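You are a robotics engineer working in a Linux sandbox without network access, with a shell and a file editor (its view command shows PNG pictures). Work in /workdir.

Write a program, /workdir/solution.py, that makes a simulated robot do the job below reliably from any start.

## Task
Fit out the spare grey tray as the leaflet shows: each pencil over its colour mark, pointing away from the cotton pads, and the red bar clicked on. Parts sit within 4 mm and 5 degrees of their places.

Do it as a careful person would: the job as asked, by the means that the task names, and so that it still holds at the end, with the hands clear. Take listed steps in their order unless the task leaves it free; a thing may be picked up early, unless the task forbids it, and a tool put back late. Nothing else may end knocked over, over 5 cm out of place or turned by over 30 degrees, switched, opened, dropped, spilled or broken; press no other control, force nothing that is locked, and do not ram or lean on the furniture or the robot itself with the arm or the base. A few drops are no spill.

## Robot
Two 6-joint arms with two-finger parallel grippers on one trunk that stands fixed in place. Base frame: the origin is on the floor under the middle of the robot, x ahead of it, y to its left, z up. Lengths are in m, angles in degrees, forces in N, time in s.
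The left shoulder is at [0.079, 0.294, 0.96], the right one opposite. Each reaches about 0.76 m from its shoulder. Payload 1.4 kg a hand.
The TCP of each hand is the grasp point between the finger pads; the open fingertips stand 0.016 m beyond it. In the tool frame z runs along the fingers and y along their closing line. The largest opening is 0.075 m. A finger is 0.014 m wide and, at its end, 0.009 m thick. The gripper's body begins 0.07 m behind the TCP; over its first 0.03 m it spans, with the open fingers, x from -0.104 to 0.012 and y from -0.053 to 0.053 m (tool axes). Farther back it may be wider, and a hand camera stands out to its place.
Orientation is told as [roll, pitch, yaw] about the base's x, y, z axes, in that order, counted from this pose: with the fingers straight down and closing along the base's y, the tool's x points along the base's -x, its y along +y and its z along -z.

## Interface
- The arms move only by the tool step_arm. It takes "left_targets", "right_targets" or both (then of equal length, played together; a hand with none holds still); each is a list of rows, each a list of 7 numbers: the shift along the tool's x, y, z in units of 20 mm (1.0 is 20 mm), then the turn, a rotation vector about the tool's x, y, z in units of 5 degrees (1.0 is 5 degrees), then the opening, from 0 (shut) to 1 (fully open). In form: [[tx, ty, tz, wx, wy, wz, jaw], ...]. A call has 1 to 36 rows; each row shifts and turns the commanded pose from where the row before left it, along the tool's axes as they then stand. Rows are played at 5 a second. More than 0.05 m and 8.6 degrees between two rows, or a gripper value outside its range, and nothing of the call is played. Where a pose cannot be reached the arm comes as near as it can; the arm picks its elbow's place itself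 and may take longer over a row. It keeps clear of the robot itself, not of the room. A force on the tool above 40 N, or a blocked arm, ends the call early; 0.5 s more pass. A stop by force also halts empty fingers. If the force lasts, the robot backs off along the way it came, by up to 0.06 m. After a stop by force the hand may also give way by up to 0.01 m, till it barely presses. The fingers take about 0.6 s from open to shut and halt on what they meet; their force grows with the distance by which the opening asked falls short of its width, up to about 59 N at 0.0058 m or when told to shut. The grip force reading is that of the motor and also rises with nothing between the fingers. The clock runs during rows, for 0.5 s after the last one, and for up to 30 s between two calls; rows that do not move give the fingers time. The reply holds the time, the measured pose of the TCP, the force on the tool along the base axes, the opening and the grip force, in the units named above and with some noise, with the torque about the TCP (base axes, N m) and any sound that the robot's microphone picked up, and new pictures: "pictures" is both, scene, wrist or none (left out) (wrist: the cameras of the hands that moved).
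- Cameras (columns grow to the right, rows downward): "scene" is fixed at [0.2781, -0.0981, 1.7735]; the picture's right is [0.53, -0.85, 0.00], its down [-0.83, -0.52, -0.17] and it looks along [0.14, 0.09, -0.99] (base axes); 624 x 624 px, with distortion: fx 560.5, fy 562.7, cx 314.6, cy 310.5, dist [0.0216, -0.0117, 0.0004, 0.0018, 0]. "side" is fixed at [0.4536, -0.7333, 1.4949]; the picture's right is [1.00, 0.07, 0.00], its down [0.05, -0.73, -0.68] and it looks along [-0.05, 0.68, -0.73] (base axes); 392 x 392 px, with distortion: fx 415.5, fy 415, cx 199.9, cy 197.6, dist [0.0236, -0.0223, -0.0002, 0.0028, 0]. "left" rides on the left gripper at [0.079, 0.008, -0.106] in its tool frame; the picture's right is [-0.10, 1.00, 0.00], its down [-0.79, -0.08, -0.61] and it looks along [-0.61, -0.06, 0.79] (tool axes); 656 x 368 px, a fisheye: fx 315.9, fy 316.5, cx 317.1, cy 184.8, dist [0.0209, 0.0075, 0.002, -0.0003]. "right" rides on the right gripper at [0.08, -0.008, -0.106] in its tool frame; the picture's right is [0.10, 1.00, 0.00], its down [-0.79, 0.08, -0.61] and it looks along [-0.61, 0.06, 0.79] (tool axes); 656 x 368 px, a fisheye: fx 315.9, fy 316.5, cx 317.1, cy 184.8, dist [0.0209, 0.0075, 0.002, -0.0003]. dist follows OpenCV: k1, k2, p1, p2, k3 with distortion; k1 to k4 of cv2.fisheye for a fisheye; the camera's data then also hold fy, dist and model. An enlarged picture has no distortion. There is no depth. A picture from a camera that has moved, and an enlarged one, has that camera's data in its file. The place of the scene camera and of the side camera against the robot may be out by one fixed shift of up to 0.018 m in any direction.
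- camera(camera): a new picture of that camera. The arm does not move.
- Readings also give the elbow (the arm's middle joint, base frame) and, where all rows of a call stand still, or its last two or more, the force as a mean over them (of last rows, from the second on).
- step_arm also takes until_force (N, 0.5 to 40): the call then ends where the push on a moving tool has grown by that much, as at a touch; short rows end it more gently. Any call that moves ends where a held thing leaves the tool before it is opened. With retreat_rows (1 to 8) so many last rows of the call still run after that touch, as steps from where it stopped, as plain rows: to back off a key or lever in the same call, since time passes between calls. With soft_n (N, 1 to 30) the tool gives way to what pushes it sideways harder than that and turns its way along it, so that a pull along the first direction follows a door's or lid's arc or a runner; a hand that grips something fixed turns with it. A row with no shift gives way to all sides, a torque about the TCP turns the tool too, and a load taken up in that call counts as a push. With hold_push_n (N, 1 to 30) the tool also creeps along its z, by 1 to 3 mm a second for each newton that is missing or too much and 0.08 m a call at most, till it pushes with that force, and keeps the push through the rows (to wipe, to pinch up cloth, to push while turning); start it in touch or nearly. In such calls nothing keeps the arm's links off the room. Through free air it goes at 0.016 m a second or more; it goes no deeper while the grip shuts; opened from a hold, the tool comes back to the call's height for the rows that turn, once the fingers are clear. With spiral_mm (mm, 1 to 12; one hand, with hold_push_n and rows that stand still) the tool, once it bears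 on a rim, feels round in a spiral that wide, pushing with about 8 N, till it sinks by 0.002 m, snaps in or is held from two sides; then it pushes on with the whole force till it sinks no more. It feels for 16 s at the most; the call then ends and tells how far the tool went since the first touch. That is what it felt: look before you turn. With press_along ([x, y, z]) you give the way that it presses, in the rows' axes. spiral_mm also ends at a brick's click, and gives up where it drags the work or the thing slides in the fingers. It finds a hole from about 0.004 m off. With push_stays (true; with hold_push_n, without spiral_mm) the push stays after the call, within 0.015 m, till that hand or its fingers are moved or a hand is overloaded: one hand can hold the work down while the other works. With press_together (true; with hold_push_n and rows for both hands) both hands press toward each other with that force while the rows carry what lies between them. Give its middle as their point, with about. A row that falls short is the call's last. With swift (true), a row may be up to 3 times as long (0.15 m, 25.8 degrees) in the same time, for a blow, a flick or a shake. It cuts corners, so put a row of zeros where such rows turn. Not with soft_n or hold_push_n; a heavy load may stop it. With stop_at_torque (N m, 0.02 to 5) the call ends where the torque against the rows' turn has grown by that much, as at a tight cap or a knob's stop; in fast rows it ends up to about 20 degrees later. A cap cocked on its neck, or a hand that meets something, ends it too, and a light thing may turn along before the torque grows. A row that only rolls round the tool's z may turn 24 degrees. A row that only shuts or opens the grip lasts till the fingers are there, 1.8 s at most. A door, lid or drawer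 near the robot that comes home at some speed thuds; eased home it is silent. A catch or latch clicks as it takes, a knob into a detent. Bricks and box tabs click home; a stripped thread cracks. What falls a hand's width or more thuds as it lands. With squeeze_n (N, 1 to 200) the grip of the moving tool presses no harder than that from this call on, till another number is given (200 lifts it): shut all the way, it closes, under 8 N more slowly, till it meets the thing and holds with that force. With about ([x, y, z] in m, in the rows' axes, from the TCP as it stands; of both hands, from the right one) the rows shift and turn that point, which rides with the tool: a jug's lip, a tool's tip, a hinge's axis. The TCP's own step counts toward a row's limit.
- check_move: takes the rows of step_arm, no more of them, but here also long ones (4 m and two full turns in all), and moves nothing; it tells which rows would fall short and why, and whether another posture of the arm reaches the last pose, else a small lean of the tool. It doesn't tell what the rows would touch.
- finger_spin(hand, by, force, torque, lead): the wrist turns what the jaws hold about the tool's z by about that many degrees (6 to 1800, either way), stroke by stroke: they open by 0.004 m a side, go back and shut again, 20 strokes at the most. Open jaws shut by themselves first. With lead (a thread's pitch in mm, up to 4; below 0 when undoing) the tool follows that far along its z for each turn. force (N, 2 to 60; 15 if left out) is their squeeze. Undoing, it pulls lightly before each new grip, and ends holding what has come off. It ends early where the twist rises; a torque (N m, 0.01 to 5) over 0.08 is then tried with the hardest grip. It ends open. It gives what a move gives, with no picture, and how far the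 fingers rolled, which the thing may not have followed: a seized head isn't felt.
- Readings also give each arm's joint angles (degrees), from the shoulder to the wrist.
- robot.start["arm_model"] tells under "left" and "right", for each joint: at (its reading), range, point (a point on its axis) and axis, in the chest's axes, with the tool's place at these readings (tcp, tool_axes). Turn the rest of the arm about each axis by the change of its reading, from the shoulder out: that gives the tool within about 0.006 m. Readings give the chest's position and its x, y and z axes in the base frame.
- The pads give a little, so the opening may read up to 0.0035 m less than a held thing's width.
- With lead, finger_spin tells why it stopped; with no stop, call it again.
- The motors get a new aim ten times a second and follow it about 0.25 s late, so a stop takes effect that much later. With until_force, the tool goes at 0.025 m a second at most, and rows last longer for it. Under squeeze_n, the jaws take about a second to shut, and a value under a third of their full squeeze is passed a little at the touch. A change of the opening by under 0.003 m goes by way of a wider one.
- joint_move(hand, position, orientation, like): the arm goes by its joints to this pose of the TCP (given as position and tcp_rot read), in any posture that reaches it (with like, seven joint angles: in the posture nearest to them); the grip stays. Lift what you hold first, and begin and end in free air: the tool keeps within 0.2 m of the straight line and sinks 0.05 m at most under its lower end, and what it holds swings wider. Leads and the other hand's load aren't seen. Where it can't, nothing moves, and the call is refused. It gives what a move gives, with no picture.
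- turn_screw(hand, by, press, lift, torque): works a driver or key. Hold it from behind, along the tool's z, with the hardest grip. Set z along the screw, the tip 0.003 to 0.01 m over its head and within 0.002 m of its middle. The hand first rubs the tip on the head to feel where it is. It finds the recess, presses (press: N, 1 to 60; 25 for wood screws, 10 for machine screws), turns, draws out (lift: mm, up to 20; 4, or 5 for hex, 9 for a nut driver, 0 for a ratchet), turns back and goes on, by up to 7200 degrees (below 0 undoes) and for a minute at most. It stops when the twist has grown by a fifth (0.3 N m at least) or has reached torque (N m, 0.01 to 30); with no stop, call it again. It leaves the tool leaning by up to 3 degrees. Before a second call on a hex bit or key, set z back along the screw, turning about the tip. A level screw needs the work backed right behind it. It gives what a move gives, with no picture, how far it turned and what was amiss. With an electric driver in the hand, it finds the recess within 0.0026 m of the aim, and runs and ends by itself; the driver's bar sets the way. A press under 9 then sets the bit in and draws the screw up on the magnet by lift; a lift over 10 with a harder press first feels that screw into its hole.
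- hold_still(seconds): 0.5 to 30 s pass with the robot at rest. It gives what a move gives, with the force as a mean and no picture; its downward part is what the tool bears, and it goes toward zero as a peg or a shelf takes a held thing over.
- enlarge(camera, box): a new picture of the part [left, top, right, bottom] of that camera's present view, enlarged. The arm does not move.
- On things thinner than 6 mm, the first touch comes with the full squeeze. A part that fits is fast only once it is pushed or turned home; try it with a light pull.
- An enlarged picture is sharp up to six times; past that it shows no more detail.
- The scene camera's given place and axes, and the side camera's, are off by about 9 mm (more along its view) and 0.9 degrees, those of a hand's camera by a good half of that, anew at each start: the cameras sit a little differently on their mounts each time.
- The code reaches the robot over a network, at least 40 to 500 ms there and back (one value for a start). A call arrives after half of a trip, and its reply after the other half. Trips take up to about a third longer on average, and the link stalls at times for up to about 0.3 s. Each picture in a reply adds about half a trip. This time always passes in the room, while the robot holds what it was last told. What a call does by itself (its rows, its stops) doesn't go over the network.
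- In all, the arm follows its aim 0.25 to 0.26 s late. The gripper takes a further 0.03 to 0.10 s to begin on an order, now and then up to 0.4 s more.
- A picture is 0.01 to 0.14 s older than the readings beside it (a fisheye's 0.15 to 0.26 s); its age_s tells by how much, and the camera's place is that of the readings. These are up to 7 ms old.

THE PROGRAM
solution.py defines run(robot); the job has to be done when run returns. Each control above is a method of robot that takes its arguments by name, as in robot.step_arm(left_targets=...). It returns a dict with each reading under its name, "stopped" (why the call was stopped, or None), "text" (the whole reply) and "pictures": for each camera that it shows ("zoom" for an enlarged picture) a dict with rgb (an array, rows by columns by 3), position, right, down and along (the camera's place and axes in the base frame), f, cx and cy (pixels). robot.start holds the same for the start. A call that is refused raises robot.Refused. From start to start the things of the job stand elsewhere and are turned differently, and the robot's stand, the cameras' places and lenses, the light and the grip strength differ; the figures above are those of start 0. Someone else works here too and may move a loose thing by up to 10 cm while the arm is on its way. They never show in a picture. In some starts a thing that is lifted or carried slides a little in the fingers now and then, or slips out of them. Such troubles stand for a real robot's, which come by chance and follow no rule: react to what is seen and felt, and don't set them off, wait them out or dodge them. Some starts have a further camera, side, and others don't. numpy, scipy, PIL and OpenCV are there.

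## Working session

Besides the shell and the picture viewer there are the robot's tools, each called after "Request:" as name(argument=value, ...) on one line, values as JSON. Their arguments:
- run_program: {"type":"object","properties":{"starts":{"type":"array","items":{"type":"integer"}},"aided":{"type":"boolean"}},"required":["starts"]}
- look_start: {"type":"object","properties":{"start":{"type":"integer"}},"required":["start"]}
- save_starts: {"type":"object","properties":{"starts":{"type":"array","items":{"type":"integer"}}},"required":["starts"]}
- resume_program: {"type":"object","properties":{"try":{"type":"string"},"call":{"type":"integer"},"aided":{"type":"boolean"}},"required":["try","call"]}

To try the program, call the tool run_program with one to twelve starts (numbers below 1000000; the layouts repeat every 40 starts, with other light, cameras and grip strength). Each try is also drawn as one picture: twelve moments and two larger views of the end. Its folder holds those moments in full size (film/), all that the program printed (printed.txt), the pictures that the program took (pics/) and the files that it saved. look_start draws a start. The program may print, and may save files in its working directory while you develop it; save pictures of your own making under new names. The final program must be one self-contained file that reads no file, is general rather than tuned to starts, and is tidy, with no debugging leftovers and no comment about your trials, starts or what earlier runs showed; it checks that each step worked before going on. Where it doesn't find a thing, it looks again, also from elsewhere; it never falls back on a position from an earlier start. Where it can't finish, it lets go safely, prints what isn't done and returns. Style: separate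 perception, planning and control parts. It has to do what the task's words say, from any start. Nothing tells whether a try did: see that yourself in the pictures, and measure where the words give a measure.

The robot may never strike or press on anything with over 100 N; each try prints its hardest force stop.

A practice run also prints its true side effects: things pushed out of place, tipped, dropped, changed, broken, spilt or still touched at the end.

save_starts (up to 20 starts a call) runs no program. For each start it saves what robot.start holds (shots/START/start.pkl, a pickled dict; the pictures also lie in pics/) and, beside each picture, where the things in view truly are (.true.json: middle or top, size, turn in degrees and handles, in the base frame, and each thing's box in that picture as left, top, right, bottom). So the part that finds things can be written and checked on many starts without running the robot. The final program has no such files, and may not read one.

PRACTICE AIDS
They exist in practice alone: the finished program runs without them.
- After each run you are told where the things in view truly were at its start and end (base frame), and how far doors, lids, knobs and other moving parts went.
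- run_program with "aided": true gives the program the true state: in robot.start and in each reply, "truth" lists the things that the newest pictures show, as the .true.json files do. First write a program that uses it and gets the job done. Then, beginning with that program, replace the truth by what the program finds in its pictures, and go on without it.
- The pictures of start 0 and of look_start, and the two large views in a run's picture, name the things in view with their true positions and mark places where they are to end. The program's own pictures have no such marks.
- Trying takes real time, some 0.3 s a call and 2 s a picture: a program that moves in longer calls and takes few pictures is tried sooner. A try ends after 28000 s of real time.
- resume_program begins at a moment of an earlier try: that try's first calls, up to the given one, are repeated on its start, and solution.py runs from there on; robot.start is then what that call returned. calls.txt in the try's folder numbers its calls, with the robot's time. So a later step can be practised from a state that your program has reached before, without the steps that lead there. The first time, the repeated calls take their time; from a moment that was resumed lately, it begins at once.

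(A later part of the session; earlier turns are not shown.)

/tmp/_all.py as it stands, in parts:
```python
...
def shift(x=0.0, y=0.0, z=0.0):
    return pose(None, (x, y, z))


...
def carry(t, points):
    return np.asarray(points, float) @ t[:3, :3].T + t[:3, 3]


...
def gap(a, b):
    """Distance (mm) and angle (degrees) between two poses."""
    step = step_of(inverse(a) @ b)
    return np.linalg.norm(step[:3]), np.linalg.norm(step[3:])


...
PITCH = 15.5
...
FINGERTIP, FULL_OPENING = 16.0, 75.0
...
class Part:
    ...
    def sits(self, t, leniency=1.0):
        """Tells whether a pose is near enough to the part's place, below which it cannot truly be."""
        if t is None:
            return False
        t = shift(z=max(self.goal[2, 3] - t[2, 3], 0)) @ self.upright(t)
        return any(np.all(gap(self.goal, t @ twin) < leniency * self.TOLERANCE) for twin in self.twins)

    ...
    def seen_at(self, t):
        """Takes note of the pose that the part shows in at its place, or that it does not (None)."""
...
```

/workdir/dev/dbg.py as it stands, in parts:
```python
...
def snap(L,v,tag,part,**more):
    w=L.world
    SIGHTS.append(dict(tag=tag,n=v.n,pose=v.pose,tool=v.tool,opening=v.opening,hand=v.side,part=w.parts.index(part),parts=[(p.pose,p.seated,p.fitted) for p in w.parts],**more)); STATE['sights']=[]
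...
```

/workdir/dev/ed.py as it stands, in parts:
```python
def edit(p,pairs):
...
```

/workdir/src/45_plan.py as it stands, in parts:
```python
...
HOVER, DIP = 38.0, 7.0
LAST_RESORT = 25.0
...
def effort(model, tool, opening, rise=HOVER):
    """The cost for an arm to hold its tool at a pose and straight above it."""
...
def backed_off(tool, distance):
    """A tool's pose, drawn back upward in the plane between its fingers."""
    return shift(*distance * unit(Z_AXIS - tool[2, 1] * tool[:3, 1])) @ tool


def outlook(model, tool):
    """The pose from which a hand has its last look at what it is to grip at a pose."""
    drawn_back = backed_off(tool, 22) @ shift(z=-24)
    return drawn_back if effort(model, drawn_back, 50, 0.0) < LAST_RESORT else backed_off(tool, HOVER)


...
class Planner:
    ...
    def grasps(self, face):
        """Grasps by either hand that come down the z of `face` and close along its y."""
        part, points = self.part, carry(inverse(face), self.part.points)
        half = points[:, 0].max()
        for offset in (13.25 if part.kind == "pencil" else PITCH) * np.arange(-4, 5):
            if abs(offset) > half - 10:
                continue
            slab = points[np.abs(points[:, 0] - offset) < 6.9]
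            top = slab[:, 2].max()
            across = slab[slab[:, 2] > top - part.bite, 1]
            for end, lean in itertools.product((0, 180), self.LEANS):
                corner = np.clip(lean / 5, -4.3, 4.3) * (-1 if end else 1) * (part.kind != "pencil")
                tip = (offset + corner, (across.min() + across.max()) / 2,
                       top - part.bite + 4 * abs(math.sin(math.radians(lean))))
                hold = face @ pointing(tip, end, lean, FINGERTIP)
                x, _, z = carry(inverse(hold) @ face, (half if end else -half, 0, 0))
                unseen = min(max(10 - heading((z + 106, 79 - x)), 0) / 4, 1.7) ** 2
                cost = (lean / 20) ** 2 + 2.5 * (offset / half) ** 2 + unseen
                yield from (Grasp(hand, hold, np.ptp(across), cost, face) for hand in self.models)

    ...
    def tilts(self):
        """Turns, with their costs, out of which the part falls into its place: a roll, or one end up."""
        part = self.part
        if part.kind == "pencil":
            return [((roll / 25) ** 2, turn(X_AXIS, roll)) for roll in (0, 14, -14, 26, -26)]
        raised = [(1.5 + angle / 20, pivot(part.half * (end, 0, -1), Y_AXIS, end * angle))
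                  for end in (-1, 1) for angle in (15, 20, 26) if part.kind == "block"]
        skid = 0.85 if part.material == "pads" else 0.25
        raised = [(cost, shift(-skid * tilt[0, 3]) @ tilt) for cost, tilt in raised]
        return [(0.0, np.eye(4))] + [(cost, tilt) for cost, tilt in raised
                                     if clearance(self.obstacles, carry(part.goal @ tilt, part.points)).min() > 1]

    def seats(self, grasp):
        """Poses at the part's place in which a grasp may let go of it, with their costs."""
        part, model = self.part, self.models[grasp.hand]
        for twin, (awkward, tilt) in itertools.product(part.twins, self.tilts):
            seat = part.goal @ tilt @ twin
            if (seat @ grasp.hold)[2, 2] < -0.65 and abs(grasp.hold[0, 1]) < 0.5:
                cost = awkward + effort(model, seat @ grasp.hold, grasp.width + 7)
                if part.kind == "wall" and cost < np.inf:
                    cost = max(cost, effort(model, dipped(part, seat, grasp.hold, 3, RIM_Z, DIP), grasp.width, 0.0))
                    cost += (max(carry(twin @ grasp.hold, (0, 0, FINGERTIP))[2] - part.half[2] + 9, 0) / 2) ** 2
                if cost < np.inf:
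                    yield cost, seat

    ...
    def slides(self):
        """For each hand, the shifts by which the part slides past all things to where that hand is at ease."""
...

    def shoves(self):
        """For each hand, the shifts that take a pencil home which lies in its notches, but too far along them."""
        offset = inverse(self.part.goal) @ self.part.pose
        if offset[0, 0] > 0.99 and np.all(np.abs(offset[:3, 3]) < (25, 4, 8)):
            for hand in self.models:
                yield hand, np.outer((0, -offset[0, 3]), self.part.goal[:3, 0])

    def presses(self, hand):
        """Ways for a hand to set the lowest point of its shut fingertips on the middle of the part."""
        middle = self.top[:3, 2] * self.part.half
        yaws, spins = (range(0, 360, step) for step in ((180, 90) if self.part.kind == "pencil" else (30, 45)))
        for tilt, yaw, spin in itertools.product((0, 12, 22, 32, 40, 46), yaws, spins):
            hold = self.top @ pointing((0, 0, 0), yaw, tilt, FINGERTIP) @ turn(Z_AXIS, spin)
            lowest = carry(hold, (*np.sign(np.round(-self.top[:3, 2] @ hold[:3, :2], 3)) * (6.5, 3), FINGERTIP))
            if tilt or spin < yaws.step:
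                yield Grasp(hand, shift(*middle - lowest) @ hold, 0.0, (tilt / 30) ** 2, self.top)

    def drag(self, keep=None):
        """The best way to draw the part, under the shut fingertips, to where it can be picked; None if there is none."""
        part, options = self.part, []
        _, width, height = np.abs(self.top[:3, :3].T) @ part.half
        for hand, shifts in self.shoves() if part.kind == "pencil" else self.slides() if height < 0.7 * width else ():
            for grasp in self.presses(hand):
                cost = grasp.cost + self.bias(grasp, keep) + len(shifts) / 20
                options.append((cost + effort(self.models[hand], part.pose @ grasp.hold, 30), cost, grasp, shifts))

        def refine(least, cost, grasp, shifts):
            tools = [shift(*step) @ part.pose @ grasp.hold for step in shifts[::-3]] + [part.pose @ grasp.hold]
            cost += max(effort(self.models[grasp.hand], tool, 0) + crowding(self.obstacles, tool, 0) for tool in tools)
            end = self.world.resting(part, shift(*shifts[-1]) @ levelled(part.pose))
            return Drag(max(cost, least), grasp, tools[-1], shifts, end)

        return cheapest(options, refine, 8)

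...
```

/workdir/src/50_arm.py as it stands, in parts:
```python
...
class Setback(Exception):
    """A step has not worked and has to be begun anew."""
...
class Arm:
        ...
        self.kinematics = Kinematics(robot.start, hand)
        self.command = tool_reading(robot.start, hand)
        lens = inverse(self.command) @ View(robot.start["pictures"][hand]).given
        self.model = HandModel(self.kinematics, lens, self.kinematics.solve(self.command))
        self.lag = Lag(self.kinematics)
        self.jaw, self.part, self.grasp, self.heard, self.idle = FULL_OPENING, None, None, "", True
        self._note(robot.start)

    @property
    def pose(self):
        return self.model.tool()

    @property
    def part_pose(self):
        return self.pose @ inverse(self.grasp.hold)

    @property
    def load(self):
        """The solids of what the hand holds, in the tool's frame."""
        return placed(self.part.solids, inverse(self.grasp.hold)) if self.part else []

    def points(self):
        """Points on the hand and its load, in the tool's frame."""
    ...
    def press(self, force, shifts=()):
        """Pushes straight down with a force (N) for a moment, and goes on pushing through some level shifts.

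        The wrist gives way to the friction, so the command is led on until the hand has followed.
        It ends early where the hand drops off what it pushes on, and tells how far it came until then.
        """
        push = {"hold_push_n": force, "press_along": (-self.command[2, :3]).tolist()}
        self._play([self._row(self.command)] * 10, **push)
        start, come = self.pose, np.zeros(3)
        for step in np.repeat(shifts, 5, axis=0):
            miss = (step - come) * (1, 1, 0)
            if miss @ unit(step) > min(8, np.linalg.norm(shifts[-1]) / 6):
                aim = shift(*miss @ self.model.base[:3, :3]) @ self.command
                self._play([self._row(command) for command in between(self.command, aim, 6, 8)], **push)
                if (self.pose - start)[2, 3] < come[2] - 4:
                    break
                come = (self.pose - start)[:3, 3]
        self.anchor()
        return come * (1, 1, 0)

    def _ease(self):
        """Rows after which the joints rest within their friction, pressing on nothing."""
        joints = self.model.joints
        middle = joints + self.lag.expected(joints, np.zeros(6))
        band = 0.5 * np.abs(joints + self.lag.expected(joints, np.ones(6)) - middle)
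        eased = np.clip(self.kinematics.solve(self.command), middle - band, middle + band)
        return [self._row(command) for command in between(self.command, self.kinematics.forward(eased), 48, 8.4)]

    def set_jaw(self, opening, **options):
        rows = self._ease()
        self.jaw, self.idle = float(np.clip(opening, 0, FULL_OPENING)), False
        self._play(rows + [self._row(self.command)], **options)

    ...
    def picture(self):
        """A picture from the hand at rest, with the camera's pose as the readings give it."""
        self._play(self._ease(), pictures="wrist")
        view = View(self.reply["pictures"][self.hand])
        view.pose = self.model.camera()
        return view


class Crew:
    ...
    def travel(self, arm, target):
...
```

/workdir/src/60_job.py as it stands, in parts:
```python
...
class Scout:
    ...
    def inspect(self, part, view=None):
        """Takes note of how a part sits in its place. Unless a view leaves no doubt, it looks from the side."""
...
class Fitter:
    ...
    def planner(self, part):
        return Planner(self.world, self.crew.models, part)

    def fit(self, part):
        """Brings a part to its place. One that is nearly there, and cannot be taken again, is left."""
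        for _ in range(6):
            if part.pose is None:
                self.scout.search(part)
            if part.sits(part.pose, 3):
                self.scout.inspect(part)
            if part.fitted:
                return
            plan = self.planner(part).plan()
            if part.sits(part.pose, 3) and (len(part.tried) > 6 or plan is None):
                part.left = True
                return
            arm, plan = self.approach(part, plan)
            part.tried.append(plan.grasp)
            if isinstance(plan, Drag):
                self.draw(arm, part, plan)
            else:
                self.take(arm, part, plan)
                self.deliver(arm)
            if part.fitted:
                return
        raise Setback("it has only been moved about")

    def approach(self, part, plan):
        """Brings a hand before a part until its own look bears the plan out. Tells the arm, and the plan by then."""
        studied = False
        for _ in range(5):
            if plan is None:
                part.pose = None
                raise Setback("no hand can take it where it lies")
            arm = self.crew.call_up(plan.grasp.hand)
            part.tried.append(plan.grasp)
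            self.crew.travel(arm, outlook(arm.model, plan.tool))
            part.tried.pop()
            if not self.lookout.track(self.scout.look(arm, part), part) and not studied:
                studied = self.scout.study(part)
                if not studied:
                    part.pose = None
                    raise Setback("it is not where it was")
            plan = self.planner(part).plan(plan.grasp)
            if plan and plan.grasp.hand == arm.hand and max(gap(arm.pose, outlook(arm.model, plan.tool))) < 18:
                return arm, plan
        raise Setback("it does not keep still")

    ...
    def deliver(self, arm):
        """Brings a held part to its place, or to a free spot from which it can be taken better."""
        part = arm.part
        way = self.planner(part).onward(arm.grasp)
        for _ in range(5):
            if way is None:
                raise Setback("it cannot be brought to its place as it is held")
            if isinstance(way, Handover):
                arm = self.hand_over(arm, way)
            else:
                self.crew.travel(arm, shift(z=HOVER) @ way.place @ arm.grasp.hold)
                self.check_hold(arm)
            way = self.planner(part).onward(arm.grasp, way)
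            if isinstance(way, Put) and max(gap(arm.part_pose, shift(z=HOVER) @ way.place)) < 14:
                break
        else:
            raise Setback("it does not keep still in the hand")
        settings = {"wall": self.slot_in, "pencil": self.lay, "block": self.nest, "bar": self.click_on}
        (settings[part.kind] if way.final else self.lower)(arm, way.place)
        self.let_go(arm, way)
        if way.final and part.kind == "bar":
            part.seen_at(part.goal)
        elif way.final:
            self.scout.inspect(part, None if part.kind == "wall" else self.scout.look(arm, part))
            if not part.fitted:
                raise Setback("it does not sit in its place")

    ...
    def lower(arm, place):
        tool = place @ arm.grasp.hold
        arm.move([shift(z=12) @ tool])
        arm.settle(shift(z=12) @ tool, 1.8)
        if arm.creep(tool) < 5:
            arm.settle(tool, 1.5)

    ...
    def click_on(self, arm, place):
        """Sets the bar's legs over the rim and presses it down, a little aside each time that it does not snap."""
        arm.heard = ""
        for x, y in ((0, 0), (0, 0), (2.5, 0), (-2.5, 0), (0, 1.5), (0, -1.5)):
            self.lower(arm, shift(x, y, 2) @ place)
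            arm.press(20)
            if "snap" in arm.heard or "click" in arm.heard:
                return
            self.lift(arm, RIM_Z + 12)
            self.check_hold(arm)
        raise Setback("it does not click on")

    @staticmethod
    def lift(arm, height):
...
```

```bash
cd /workdir && awk '/===== first pencil/{f=1} /===== second/{f=0} f' runs/038_start65/out.txt | cut -c1-165 | grep -v -E "EXTRA|PRINT" | head -75
```

```text
[63 156] ===== first pencil rest r273 (401.4 -102.2 742.5) (423.2 -95.7 751.4)
[63 156]   plan 3.9 l tip(-0.0 4.6 2.5) z(-0.0 -8.5 5.3) w0.0 DRAG (-170.0 210.0 0.0)39 swing (-0.0 -0.0 0.0)
[65 191]  look l 0.87 395  (-4.1 0.3 -0.7) open 75.0
[65 191]   track first pencil rest sh 1.00 n 64 g 0.78 d (0.7 -0.0 0.9 0.0 0.1 0.0)   TRUE-est (0.6 -0.4 -0.0) tilt 90 h6
[65 191]   plan 4.5 l tip(-0.0 4.9 2.3) z(-0.0 -7.7 6.4) w0.0 DRAG (-180.0 210.0 0.0)39 swing (0.0 0.0 0.0)
[66 203]    jaw 0.0 -> 0.1 0.1 (-2.0 1.2 -1.9)
[68 206]    creep (4.8 -0.8 4.8 -0.0 -0.6 0.0) F (-2.7 0.7 0.7)
[69 209]     push (689.0 155.1 761.8) (40.8 0.5 -100.5) (-3.1 1.6 3.3)
[70 210]     push (700.2 167.7 761.4) (41.7 0.6 -101.2) (-3.5 0.2 2.3)
[71 212]     push (710.4 190.7 761.0) (44.2 0.6 -101.7) (2.4 -2.0 2.7)
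[72 214]     push (706.4 213.5 760.1) (46.1 0.7 -102.1) (3.2 -2.2 3.2)
[73 215]     push (703.7 232.7 759.6) (46.7 0.7 -102.5) (3.1 -2.4 4.7)
[74 217]     push (699.9 245.8 758.5) (46.6 -0.5 -103.2) (1.8 -4.8 5.7)
[75 218]     push (699.2 252.6 757.5) (46.5 -1.1 -103.4) (1.6 -4.0 5.9)
[76 219]     push (700.2 282.2 756.9) (46.3 -1.0 -103.0) (3.1 -3.4 2.7)
[77 220]     push (698.2 304.2 752.9) (45.4 0.2 -102.9) (-5.2 -2.8 8.1)
[78 222]     push (698.4 305.2 752.9) (45.3 0.4 -104.3) (-5.7 -3.1 7.5)
[79 223]     push (698.7 306.5 752.8) (45.3 -0.2 -105.7) (-5.7 -5.1 6.1)
[80 224]     push (698.5 312.7 752.8) (44.9 -1.1 -106.5) (-4.2 -5.6 5.5)
[81 225]     push (699.4 337.9 752.8) (44.1 -1.1 -106.1) (-5.6 -4.1 5.3)
[82 227]     push (697.6 356.0 752.8) (45.1 -0.2 -106.2) (-1.1 -4.8 6.2)
[83 228]     push (680.0 376.0 752.4) (47.3 1.3 -105.7) (3.8 -3.8 3.5)
[84 232] STOPPED stopped in row 12 (left hand): the arm was blocked (hand on something outside); the commanded pose is now the measured one
[84 232]     push (636.2 389.3 758.8) (54.2 6.5 -103.3) (0.7 -0.2 0.4)
[85 233]   free_hands
[86 234]    jaw 5.1 -> 4.6 0.1 (-0.2 0.0 -0.2)
[87 235]    creep (0.4 1.4 2.2 -0.1 -0.1 0.1) F (2.0 1.4 -1.9)
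[89 239] ===== first pencil rest r522 (402.8 -99.5 745.5) (423.2 -95.7 751.4)
[89 239]   SEARCH first pencil rest
[98 249] survey scene (407.2 -101.9 746.0 0.0 -0.4 -1.2)
[98 249]   located first pencil rest (308.0 321.8 -5.0 75.1 59.2 58.2) False
[101 267]  look l 0.83 312  (-0.5 -0.5 0.0) open 74.9
[103 271]  look l 0.67 133  MULTI (-0.2 -0.2 0.3) open 74.9
[103 271]   track first pencil rest sh 1.00 n 62 g 0.79 d (0.8 -0.2 -0.8 0.4 -0.1 0.5)   TRUE-est (2.5 0.2 0.1) tilt 90 h6
[103 271]   STUDY first pencil rest True (308.0 322.7 -5.2 76.7 60.0 58.4) TRUE-est (2.0 0.3 0.2) tilt 90 h6
[103 271]   plan 3.9 l tip(1.1 4.9 2.0) z(3.2 -7.7 5.6) w0.0 DRAG (-210.0 140.0 0.0)34 swing (-0.0 0.0 0.0)
[105 306]  look l 0.77 249  (0.8 0.1 -0.9) open 74.9
[105 306]   track first pencil rest sh 1.00 n 68 g 0.77 d (0.4 0.1 1.4 -0.1 -0.3 -0.2)   TRUE-est (0.6 0.2 0.2) tilt 90 h6
[105 306]   plan 3.9 l tip(1.1 4.9 2.0) z(3.2 -7.7 5.6) w0.0 DRAG (-210.0 140.0 0.0)34 swing (-0.0 0.0 -0.0)
[106 319]    jaw 0.0 -> 0.0 0.1 (-0.7 0.6 -0.5)
[108 322]    creep (0.4 0.0 3.4 -0.0 -0.1 0.1) F (-1.1 0.2 2.6)
[109 324]     push (719.8 222.5 760.8) (-39.8 -1.5 107.1) (-3.0 -0.9 2.4)
[110 326]     push (724.3 235.2 760.4) (-40.6 -0.6 106.9) (-0.2 -0.7 2.9)
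[111 327]     push (726.8 238.4 760.4) (-42.4 0.7 106.7) (2.5 -2.4 2.7)
[112 329]     push (725.9 261.9 760.3) (-43.8 1.3 106.2) (4.7 -1.4 2.9)
[113 330]     push (723.4 283.7 759.2) (-44.4 1.4 106.2) (2.6 -1.4 3.6)
[114 332]     push (722.3 303.4 759.4) (-44.9 1.4 106.1) (2.6 -1.5 4.2)
[115 333]     push (721.4 324.6 758.7) (-45.0 1.1 106.0) (1.7 -2.1 4.5)
[116 334]     push (719.7 343.6 758.6) (-44.9 0.9 106.0) (-2.6 -2.4 5.2)
[117 336]     push (709.3 365.8 758.4) (-46.6 0.8 106.1) (3.1 -0.8 4.2)
[118 339]     push (668.6 373.8 757.9) (-48.8 0.8 107.1) (3.4 0.0 4.9)
[119 342] STOPPED stopped in row 9 (left hand): the arm was blocked (hand on something outside); the commanded pose is now the measured one
[119 342]     push (633.0 368.3 764.2) (-52.6 1.5 107.2) (-0.5 -0.4 -0.6)
[120 342]   free_hands
[121 344]    jaw 5.0 -> 6.0 0.1 (0.0 0.0 0.1)
[122 345]    creep (1.5 0.8 1.0 -0.0 0.0 0.0) F (1.9 0.2 -0.6)
[124 349] ===== first pencil rest r809 (402.3 -99.8 747.6) (423.2 -95.7 751.4)
[124 349]   SEARCH first pencil rest
[133 358] survey scene (407.2 -101.9 746.0 0.0 -0.4 -1.2)
[133 358]   located first pencil rest (227.1 463.7 -4.9 74.8 59.7 59.7) False
[136 375]  look l 0.88 310  (1.4 -0.3 1.4) open 75.3
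[138 378]  look l 0.74 124  (-0.2 0.1 -0.5) open 75.3
[138 378]   track first pencil rest sh 1.00 n 64 g 0.75 d (2.1 -0.2 -0.5 0.2 0.1 -0.3)   TRUE-est (2.9 1.2 0.1) tilt 90 h6
[138 378]   STUDY first pencil rest True (227.8 466.1 -6.0 76.3 61.3 59.3) TRUE-est (2.2 0.9 1.0) tilt 90 h6
[138 378]   plan 22.6 l tip(-26.7 2.0 -0.0) z(4.7 -8.8 0.0) w17.6 open 39 swing (-7.0 -15.0 -0.9)
[140 412]  look l 0.62 29  (0.3 1.1 2.2) open 75.3
[140 412]   track first pencil rest sh 1.00 n 51 g 0.78 d (1.0 0.1 -0.3 -0.1 -0.2 -0.2)   TRUE-est (2.2 -0.1 0.9) tilt 90 h6
[140 412]   plan 24.4 l tip(-26.7 2.0 -0.0) z(4.7 -8.8 0.0) w17.6 open 39 swing (-7.0 -15.0 -0.9)
[141 445]    jaw 38.9 -> 39.0 0.0 (0.5 -0.4 -0.4)
[143 448]    creep (-1.3 1.0 1.5 -0.1 0.3 0.1) F (-0.9 -0.1 2.9)
[144 449]    creep (-2.1 0.2 3.5 -0.1 0.5 -0.0) F (-5.7 0.6 3.4)
[145 451]    jaw 0.0 -> 17.0 21.0 (-0.2 0.1 0.6)
[146 452]    creep (-0.8 0.3 -1.6 0.0 0.3 -0.0) F (0.8 0.0 -0.4)
[147 454]   HANDOVER (4.6 100.9 95.2 42.0 0.0 0.0) r tip(33.0 -0.0 -5.0) z(1.7 -0.0 -9.8) w6.0
[149 460]  look l 0.77 551  (1.6 1.7 0.2) open 17.0
```

```bash
cd /workdir && for f in runs/0[23]*/out.txt; do awk -v F=$f '/===== red bar/{f=1} f&&/ (plan|pick) [0-9]/{t=$0; sub(/.*tip\(/,"",t); sub(/ .*/,"",t)} f&&/HANDOVER/{t=$0; sub(/.*tip\(/,"",t); sub(/ .*/,"",t)} f&&/   press (18|20)/{printf "%s%s ", t, ($NF~/snap/)?"+":"-"} END{}' $f; done; echo; awk '/===== green eraser/{f=1} /===== review/{f=0} f' runs/038_start48/out.txt | cut -c1-150 | grep -v -E "look |EXTRA|survey" | head -100
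```

```text
15.5+ -15.5+ -15.5+ -15.5- -15.5- -15.5- -15.5- -15.5+ 15.5- 15.5+ 15.5+ 15.5- 15.5+ 15.5+ -15.5+ -15.5+ 15.5+ 15.5+ 15.5+ 15.5+ -15.5+ -15.5+ -15.5+ -15.5+ 17.5- 17.5+ -11.2+ -15.5+ -11.5+ 11.2+ -11.5+ 15.5+ -15.5+ -11.5+ -19.5+ 19.5+ -13.5+ 11.5+ 17.5+ -15.5+ -13.5+ -4.0+ 15.5+ -13.5+ -15.5+ 46.5- 46.5- 46.5- 46.5- 46.5- 46.5- -46.5+ 17.5+ -27.0- -27.0+ -11.2+ 
[327 881] ===== green eraser r1735 (254.2 7.3 748.6) (260.1 5.0 745.4)
[327 881]   plan 8.4 l tip(0.0 0.0 0.9) z(0.0 0.0 -10.0) w23.6 open 41 swing (-13.0 0.0 -0.0)
[332 915]   track green eraser sh 0.98 n 63 g 0.87 d (0.2 -0.9 -0.4 -0.2 -0.1 -0.9)   TRUE-est (-0.6 -0.7 0.1) tilt 0 h15
[332 915]   plan 8.3 l tip(0.0 0.0 0.9) z(0.0 0.0 -10.0) w23.6 open 41 swing (-13.0 0.0 0.0)
[333 931]    jaw 41.4 -> 41.0 0.0 (0.6 -0.4 0.4)
[335 935]    creep (3.3 -1.4 2.8 -0.3 -0.2 0.1) F (-0.2 -0.5 0.2)
[336 936]    creep (3.5 -2.5 3.3 -0.4 -0.4 0.1) F (1.9 -2.4 -0.5)
[337 937]    creep (2.6 -1.6 3.6 -0.2 -0.3 0.1) F (3.4 -2.9 -0.1)
[338 938]    creep (1.5 -1.1 1.9 -0.2 -0.3 0.0) F (1.7 -1.6 0.9)
[339 940]    jaw 0.0 -> 0.0 40.1 (1.7 -2.1 5.4)
[339 940] PRINT green eraser: the fingers have not shut on it
[339 940]   free_hands
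[340 942]    jaw 5.0 -> 6.0 0.0 (0.4 -0.2 0.9)
[341 943]    creep (1.7 -1.0 0.5 -0.1 -0.1 0.0) F (2.2 -0.7 -0.7)
[343 946] ===== green eraser r1869 (252.1 6.1 748.5) (260.1 5.0 745.4)
[343 946]   SEARCH green eraser
[352 956]   located green eraser (204.0 -126.8 7.3 -0.3 -0.5 68.5) False
[357 975]   track green eraser sh 0.87 n 33 g 0.78 d (-0.2 -0.5 -0.2 0.0 -0.0 -0.5)   TRUE-est (-0.3 -0.8 -0.1) tilt 0 h15
[357 975]   STUDY green eraser True (204.6 -126.8 6.8 -0.4 -0.6 68.0) TRUE-est (-0.6 -1.2 0.2) tilt 0 h15
[357 975]   plan 9.0 r tip(-15.5 0.0 0.9) z(0.0 0.0 -10.0) w23.6 open 40 swing (0.0 0.0 0.0)
[359 998]   track green eraser sh 1.00 n 46 g 0.83 d (-0.1 0.2 -0.1 -0.0 -0.2 0.1)   TRUE-est (-0.3 -1.1 0.4) tilt 0 h15
[359 998]   plan 9.1 r tip(-15.5 0.0 0.9) z(0.0 0.0 -10.0) w23.6 open 40 swing (0.0 0.0 0.0)
[360 1018]    jaw 39.6 -> 42.1 0.1 (-0.2 -0.1 -0.3)
[362 1022]    creep (0.4 -0.3 -0.6 0.0 -0.1 -0.1) F (1.6 1.5 -0.2)
[363 1024]    jaw 0.0 -> 22.8 24.4 (0.5 0.3 -0.3)
[364 1026]    creep (1.1 0.6 0.0 -0.0 -0.0 0.0) F (1.5 1.4 -1.6)
[367 1036]   in_hand green eraser sh 1.00 n 19 g 0.77 d (1.0 0.0 0.3 0.0 -0.0 0.3)   TRUE-est (0.3 0.0 1.6) tilt 26 h38
[367 1036]   nest (4.5 0.0 11.4 0.0 26.0 0.0)
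[369 1039]   in_hand green eraser sh 1.00 n 21 g 0.69 d (0.1 -0.0 -0.2 0.1 0.3 0.1)   TRUE-est (0.5 0.2 1.9) tilt 26 h39
[370 1041]    creep (0.5 -0.1 0.6 0.1 -0.1 -0.1) F (0.4 0.5 0.1)
[371 1042]    jaw 30.6 -> 30.9 0.1 (-0.1 0.0 -0.7)
[372 1043]    creep (0.2 0.6 1.1 0.1 -0.1 0.0) F (1.3 0.9 -0.7)
[375 1047]   in_place green eraser sh 0.90 n 28 g 0.49 d (-0.0 0.3 0.0 -0.3 0.0 -0.2)   TRUE-est (1.0 0.2 -0.3) tilt 0 h15
[377 1054]   in_place green eraser sh 0.93 n 26 g 0.59 d (0.7 -0.9 -0.0 -0.3 0.1 0.0)   TRUE-est (0.3 1.1 -0.3) tilt 0 h15
[377 1054]   SEEN green eraser True (0.7 -0.6 0.0 -0.6 0.1 -0.1) TRUE (1.0 0.5 -0.3) tilt 0 h15
[377 1054] ===== pink eraser r2088 (252.1 6.1 748.5) (260.1 5.3 745.6)
[377 1054]   plan 14.4 r tip(0.0 0.0 0.9) z(0.0 0.0 -10.0) w55.6 open 72 swing (0.0 -0.0 0.0)
[379 1073]   track pink eraser sh 1.00 n 60 g 0.94 d (0.7 -1.4 -0.6 -0.4 0.1 0.3)   TRUE-est (-1.6 0.2 0.2) tilt 0 h15
[379 1073]   plan 14.4 r tip(0.0 0.0 0.9) z(0.0 0.0 -10.0) w55.6 open 72 swing (-0.0 -0.0 0.0)
[380 1087]    jaw 71.6 -> 72.1 0.1 (0.4 -0.4 0.2)
[382 1090]    creep (-0.3 -0.4 0.2 0.0 0.2 -0.1) F (-0.6 -0.5 0.9)
[383 1092]    jaw 0.0 -> 55.0 23.9 (0.3 -0.1 -0.2)
[384 1093]    creep (0.9 -1.7 0.8 -0.1 -0.2 0.1) F (-0.6 0.6 -1.4)
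[387 1102]   in_hand pink eraser sh 0.95 n 59 g 0.84 d (-0.0 -0.8 -0.0 -1.0 -0.1 -0.0)   TRUE-est (0.1 -0.8 0.5) tilt 1 h16
[387 1102]   lower (175.0 -200.5 -3.9 0.0 0.0 60.0)
[389 1105]    creep (-2.0 -1.7 0.6 -0.4 0.7 -0.0) F (-0.2 -1.1 2.0)
[390 1106]    creep (-2.1 -1.5 0.9 -0.2 0.6 -0.0) F (1.9 -0.3 -0.9)
[391 1107]    creep (-1.6 -1.2 0.5 -0.1 0.5 -0.0) F (-1.3 -1.7 0.2)
[392 1108]    creep (-1.4 -1.0 0.6 -0.1 0.4 -0.0) F (-0.5 0.2 0.4)
[393 1109]    jaw 63.6 -> 63.9 0.0 (0.2 -0.1 0.0)
[394 1111]    creep (0.4 -0.2 1.7 -0.0 0.1 -0.0) F (-2.2 -0.6 -0.6)
[396 1114]   plan 6.9 l tip(0.0 0.0 0.9) z(0.0 0.0 -10.0) w23.6 open 40 swing (0.0 0.0 0.0)
[401 1138]   track pink eraser sh 0.00 n 0 g -0.88 d (0.0 0.0 0.0 0.0 0.0 0.0) FAILED WIDE TRUE-est (6.5 -95.9 -0.4) tilt 0 h15
[408 1164]   track pink eraser sh 0.00 n 0 g -0.85 d (0.0 0.0 0.0 0.0 0.0 0.0) FAILED  TRUE-est (6.5 -95.9 -0.4) tilt 0 h15
[408 1164]   track pink eraser sh 0.95 n 40 g 0.87 d (-2.3 3.8 -0.4 -0.2 0.4 2.0)  WIDE TRUE-est (-0.0 -0.9 0.0) tilt 0 h15
[408 1164]   STUDY pink eraser True (146.0 -176.5 6.2 -0.0 -1.2 44.1) TRUE-est (-1.0 -0.5 0.8) tilt 0 h15
[408 1164]   plan 10.6 l tip(0.0 0.0 0.9) z(0.0 0.0 -10.0) w23.6 open 41 swing (-13.0 0.0 -0.0)
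[413 1206]   track pink eraser sh 1.00 n 54 g 0.93 d (0.1 0.6 -0.5 -0.1 0.2 -1.4)   TRUE-est (-0.6 -1.0 1.3) tilt 0 h15
[413 1206]   plan 10.6 l tip(0.0 0.0 0.9) z(0.0 0.0 -10.0) w23.6 open 41 swing (-13.0 0.0 -0.0)
[414 1228]    jaw 41.4 -> 41.1 0.2 (0.9 -1.3 -1.4)
[416 1231]    creep (2.0 -1.2 0.4 -0.1 0.1 0.2) F (-2.1 3.7 0.0)
[417 1232]    creep (2.2 -1.6 0.6 -0.3 -0.2 -0.1) F (-0.3 1.0 -0.8)
[418 1233]    creep (2.3 -2.0 1.9 -0.4 -0.2 -0.1) F (2.9 -3.0 -0.2)
[419 1234]    creep (1.4 -1.1 1.5 -0.2 -0.3 -0.0) F (2.4 -2.8 0.0)
[420 1235]    creep (0.7 -1.1 3.8 -0.2 -0.2 -0.0) F (-0.6 0.8 2.6)
[421 1237]    jaw 0.0 -> 24.9 25.1 (0.6 -0.8 0.4)
[422 1238]    creep (1.1 -1.2 4.3 -0.1 -0.1 0.0) F (0.4 0.0 -1.6)
[425 1247]   in_hand pink eraser sh 0.64 n 18 g 0.68 d (-0.2 -0.2 0.3 0.1 0.1 0.2)   TRUE-est (0.4 0.4 1.2) tilt 30 h44
[425 1247]   nest (4.5 0.0 16.4 0.0 26.0 0.0)
[427 1250]   in_hand pink eraser sh 0.68 n 21 g 0.60 d (-0.3 0.2 0.2 0.0 0.3 -0.3)   TRUE-est (0.2 0.2 0.6) tilt 30 h43
[428 1252]    creep (-0.1 0.4 -0.3 0.1 -0.0 -0.2) F (0.3 -1.1 -1.2)
[429 1253]    creep (-1.3 0.4 0.5 0.0 0.2 0.0) F (-0.6 -0.4 0.8)
[430 1254]    creep (-1.2 0.1 -0.5 0.0 0.0 -0.1) F (0.0 0.1 -2.0)
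[431 1256]    jaw 31.9 -> 31.6 0.1 (0.3 -0.2 0.5)
[432 1257]    creep (-0.6 0.4 1.3 0.1 0.1 0.0) F (1.3 -0.4 -1.4)
[435 1261]   in_place pink eraser sh 0.67 n 26 g 0.80 d (-1.3 -0.8 0.2 1.5 -1.9 -1.3)   TRUE-est (0.3 1.3 3.5) tilt 16 h21
[436 1265]    jaw 62.0 -> 62.2 0.1 (0.1 -0.1 0.5)
[438 1272]   in_place pink eraser sh 0.96 n 24 g 0.69 d (-0.3 1.3 2.5 11.5 1.3 -0.1)   TRUE-est (0.7 0.0 1.0) tilt 16 h21
[438 1272]   SEEN pink eraser False (-1.7 0.5 2.7 13.0 -0.7 -1.2) TRUE (-1.0 0.5 3.7) tilt 16 h21
[438 1272] PRINT pink eraser: it does not sit in its place
[438 1272]   free_hands
[438 1272] ===== pink eraser r2440 (253.3 6.9 748.2) (260.5 4.9 746.2)
[440 1277]   in_place pink eraser sh 0.96 n 22 g 0.69 d (-2.3 -0.0 2.4 13.2 -1.1 -0.5)   TRUE-est (1.3 0.5 1.3) tilt 16 h21
[443 1288]   in_place pink eraser sh 0.97 n 37 g 0.81 d (0.2 0.4 0.1 0.9 0.3 -0.8)   TRUE-est (1.1 0.2 1.1) tilt 16 h21
[443 1288]   SEEN pink eraser False (-2.1 0.3 2.6 14.1 -0.7 -1.3) TRUE (-1.0 0.5 3.7) tilt 16 h21
[443 1288]   plan 24.4 r tip(11.2 0.0 3.3) z(-5.9 0.0 -8.1) w23.6 open 40 swing (-12.9 1.7 -14.9)
[448 1323]   track pink eraser sh 1.00 n 29 g 0.88 d (-0.2 -0.2 -0.1 0.5 0.2 -0.8)   TRUE-est (1.3 0.3 1.2) tilt 16 h21
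[448 1323]   plan 24.9 r tip(11.2 0.0 3.3) z(-5.9 0.0 -8.1) w23.6 open 40 swing (-12.9 1.7 -14.9)
[449 1342]    jaw 40.0 -> 39.7 0.1 (-1.5 -2.4 -3.2)
[451 1345]    creep (-1.8 -0.2 6.3 0.0 0.3 -0.1) F (-1.1 -1.7 2.8)
[452 1346]    creep (-1.9 -0.7 6.0 -0.0 0.4 -0.1) F (-2.1 -2.5 3.1)
[453 1347]    creep (-1.8 -0.8 6.0 0.0 0.4 -0.1) F (-1.0 -1.4 3.5)
[454 1348]    creep (-1.7 -0.4 6.1 0.1 0.3 -0.1) F (-1.0 -0.6 2.6)
[454 1348] PRINT pink eraser: the fingers have met something
[454 1348]   free_hands
[455 1349]    jaw 45.0 -> 45.0 0.0 (-0.7 -0.8 0.7)
[456 1351]    creep (-0.7 -0.6 1.7 -0.0 0.1 0.0) F (-0.8 -0.3 -1.1)
[458 1353] ===== pink eraser r2568 (255.1 7.9 747.8) (260.5 5.0 745.7)
[458 1353]   SEARCH pink eraser
[467 1364]   located pink eraser (-36.9 119.5 12.7 0.1 3.0 -0.9) False
```

```bash
cd /workdir && cp -r src src_bak_ctx14 && cat > /tmp/e2.py <<'EOF'
exec(open('dev/ed.py').read())
edit('src/45_plan.py',[
('''def outlook(model, tool):
    """The pose from which a hand has its last look at what it is to grip at a pose."""
    drawn_back = backed_off(tool, 22) @ shift(z=-24)
    return drawn_back if effort(model, drawn_back, 50, 0.0) < LAST_RESORT else backed_off(tool, HOVER)
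''','''def outlook(model, tool, part):
    """The pose from which a hand has its last look at a part that it is to grip at a pose.

    Over a pencil it stands toward its camera's side, which brings the nearer end well into the picture.
    """
    poses = [backed_off(tool, 22) @ shift(x, 0, -24) for x in ((20, 10, 0) if part.kind == "pencil" else (0,))]
    return next((t for t in poses if effort(model, t, 50, 0.0) < LAST_RESORT), backed_off(tool, HOVER))
'''),
('(13.25 if part.kind == "pencil" else PITCH)','(15.0 if part.kind == "pencil" else PITCH)'),
('''                cost = awkward + effort(model, seat @ grasp.hold, grasp.width + 7)
''','''                cost = awkward + effort(model, seat @ grasp.hold, grasp.width + 7)
                tip = carry(twin @ grasp.hold, (0, 0, FINGERTIP))
                if part.kind == "bar":
                    cost += (tip[0] / 14) ** 2
'''),
('(max(carry(twin @ grasp.hold, (0, 0, FINGERTIP))[2] - part.half[2] + 9, 0) / 2) ** 2','(max(tip[2] - part.half[2] + 9, 0) / 2) ** 2'),
(('    def shoves(self):','    def presses(self, hand):'),''),
('''        yaws, spins = (range(0, 360, step) for step in ((180, 90) if self.part.kind == "pencil" else (30, 45)))
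        for tilt, yaw, spin in itertools.product((0, 12, 22, 32, 40, 46), yaws, spins):
''','''        for tilt, yaw, spin in itertools.product((0, 12, 22, 32, 40, 46), range(0, 360, 30), range(0, 360, 45)):
'''),
('if tilt or spin < yaws.step:','if tilt or not spin:'),
('''in self.shoves() if part.kind == "pencil" else self.slides() if height < 0.7 * width else ():''','''in self.slides() if height < 0.7 * width else ():'''),
('''        if part.kind == "pencil":
            return pick or self.drag()
        drags''','''        drags'''),
])
edit('src/50_arm.py',[('np.repeat(shifts, 5, axis=0)','np.repeat(shifts, 3, axis=0)'),
('''    def set_jaw(self, opening, **options):
        rows = self._ease()
''','''    def set_jaw(self, opening, ease=True, **options):
        """Opens or shuts the fingers, by default once the joints have eased."""
        rows = self._ease() if ease else []
'''),
('''    @property
    def load(self):''','''    @property
    def latched(self):
        """Tells whether a clip has been heard to take, and has not been heard to come off since."""
        return max(self.heard.rfind("snap"), self.heard.rfind("click")) > self.heard.rfind("pop")

    @property
    def load(self):'''),
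])
edit('src/60_job.py',[
('self.crew.travel(arm, outlook(arm.model, plan.tool))','self.crew.travel(arm, outlook(arm.model, plan.tool, part))'),
('''            if plan and plan.grasp.hand == arm.hand and max(gap(arm.pose, outlook(arm.model, plan.tool))) < 18:
                return arm, plan
''','''            if plan and plan.grasp.hand == arm.hand:
                if max(gap(arm.pose, outlook(arm.model, plan.tool, part))) < 18:
                    return arm, plan
'''),
('''            if part.sits(part.pose, 3):
                self.scout.inspect(part)
            if part.fitted:
                return
            plan = self.planner(part).plan()
            if part.sits(part.pose, 3) and (len(part.tried) > 6 or plan is None):
''','''            if part.kind != "bar" and part.sits(part.pose, 3):
                self.scout.inspect(part)
            if part.fitted:
                return
            plan = self.planner(part).plan()
            if part.sits(part.pose, 3) and (len(part.tried) > 6 or plan is None):
'''),
('''        if way.final and part.kind == "bar":
            part.seen_at(part.goal)
        elif way.final:
''','''        if way.final and part.kind == "bar":
            if not arm.latched:
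                raise Setback("it has come off again")
            part.seen_at(part.goal)
        elif way.final:
'''),
('''        """Sets the bar's legs over the rim and presses it down, a little aside each time that it does not snap."""
        arm.heard = ""
        for x, y in ((0, 0), (0, 0), (2.5, 0), (-2.5, 0), (0, 1.5), (0, -1.5)):
            self.lower(arm, shift(x, y, 2) @ place)
            arm.press(20)
            if "snap" in arm.heard or "click" in arm.heard:
                return
''','''        """Sets the bar's legs over the rim and presses it down, a little aside each time that it does not snap.

        The fingers open before the joints ease, so that they do not pull it off again.
        """
        arm.heard = ""
        for force, x, y in ((20, 0, 0), (27, 0, 0), (24, 2.5, 0), (24, -2.5, 0), (24, 0, 1.5), (24, 0, -1.5)):
            self.lower(arm, shift(x, y, 2) @ place)
            arm.press(force)
            if arm.latched:
                arm.set_jaw(arm.grasp.width + 7, ease=False)
                return
'''),
])
EOF
python /tmp/e2.py && python dev/build.py dbg && grep -n "shoves\|def presses" src/45_plan.py; cat dev/err2.py; cat dev/ed.py
```

```text
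2758 lines
427:    def presses(self, hand):
# deliberate lengthwise errors on a few pencils
_lay=Fitter.lay; DONE=set()
def lay(J,arm,place):
    p=arm.part
    if p.name not in DONE:
        DONE.add(p.name); d={'pink':5,'purple':-5,'blue':-9,'red':10}[p.material]; pr('  ERR',d); place=shift(0,d,12*(abs(d)>8) if place[2,3]<25 else 0)@place
    _lay(J,arm,place)
Fitter.lay=lay
def close(J):
    P=J.world.parts; J.complete(P[:6]+[P[10]])
Job.close=close
def edit(p,pairs):
    p='/workdir/'+p; s=open(p).read()
    for a,b in pairs:
        if isinstance(a,tuple):
            i=s.index(a[0]); j=s.index(a[1],i) if a[1] else len(s); s=s[:i]+b+s[j:]
        else:
            assert s.count(a)==1,(p,a,s.count(a)); s=s.replace(a,b)
    open(p,'w').write(s)
```

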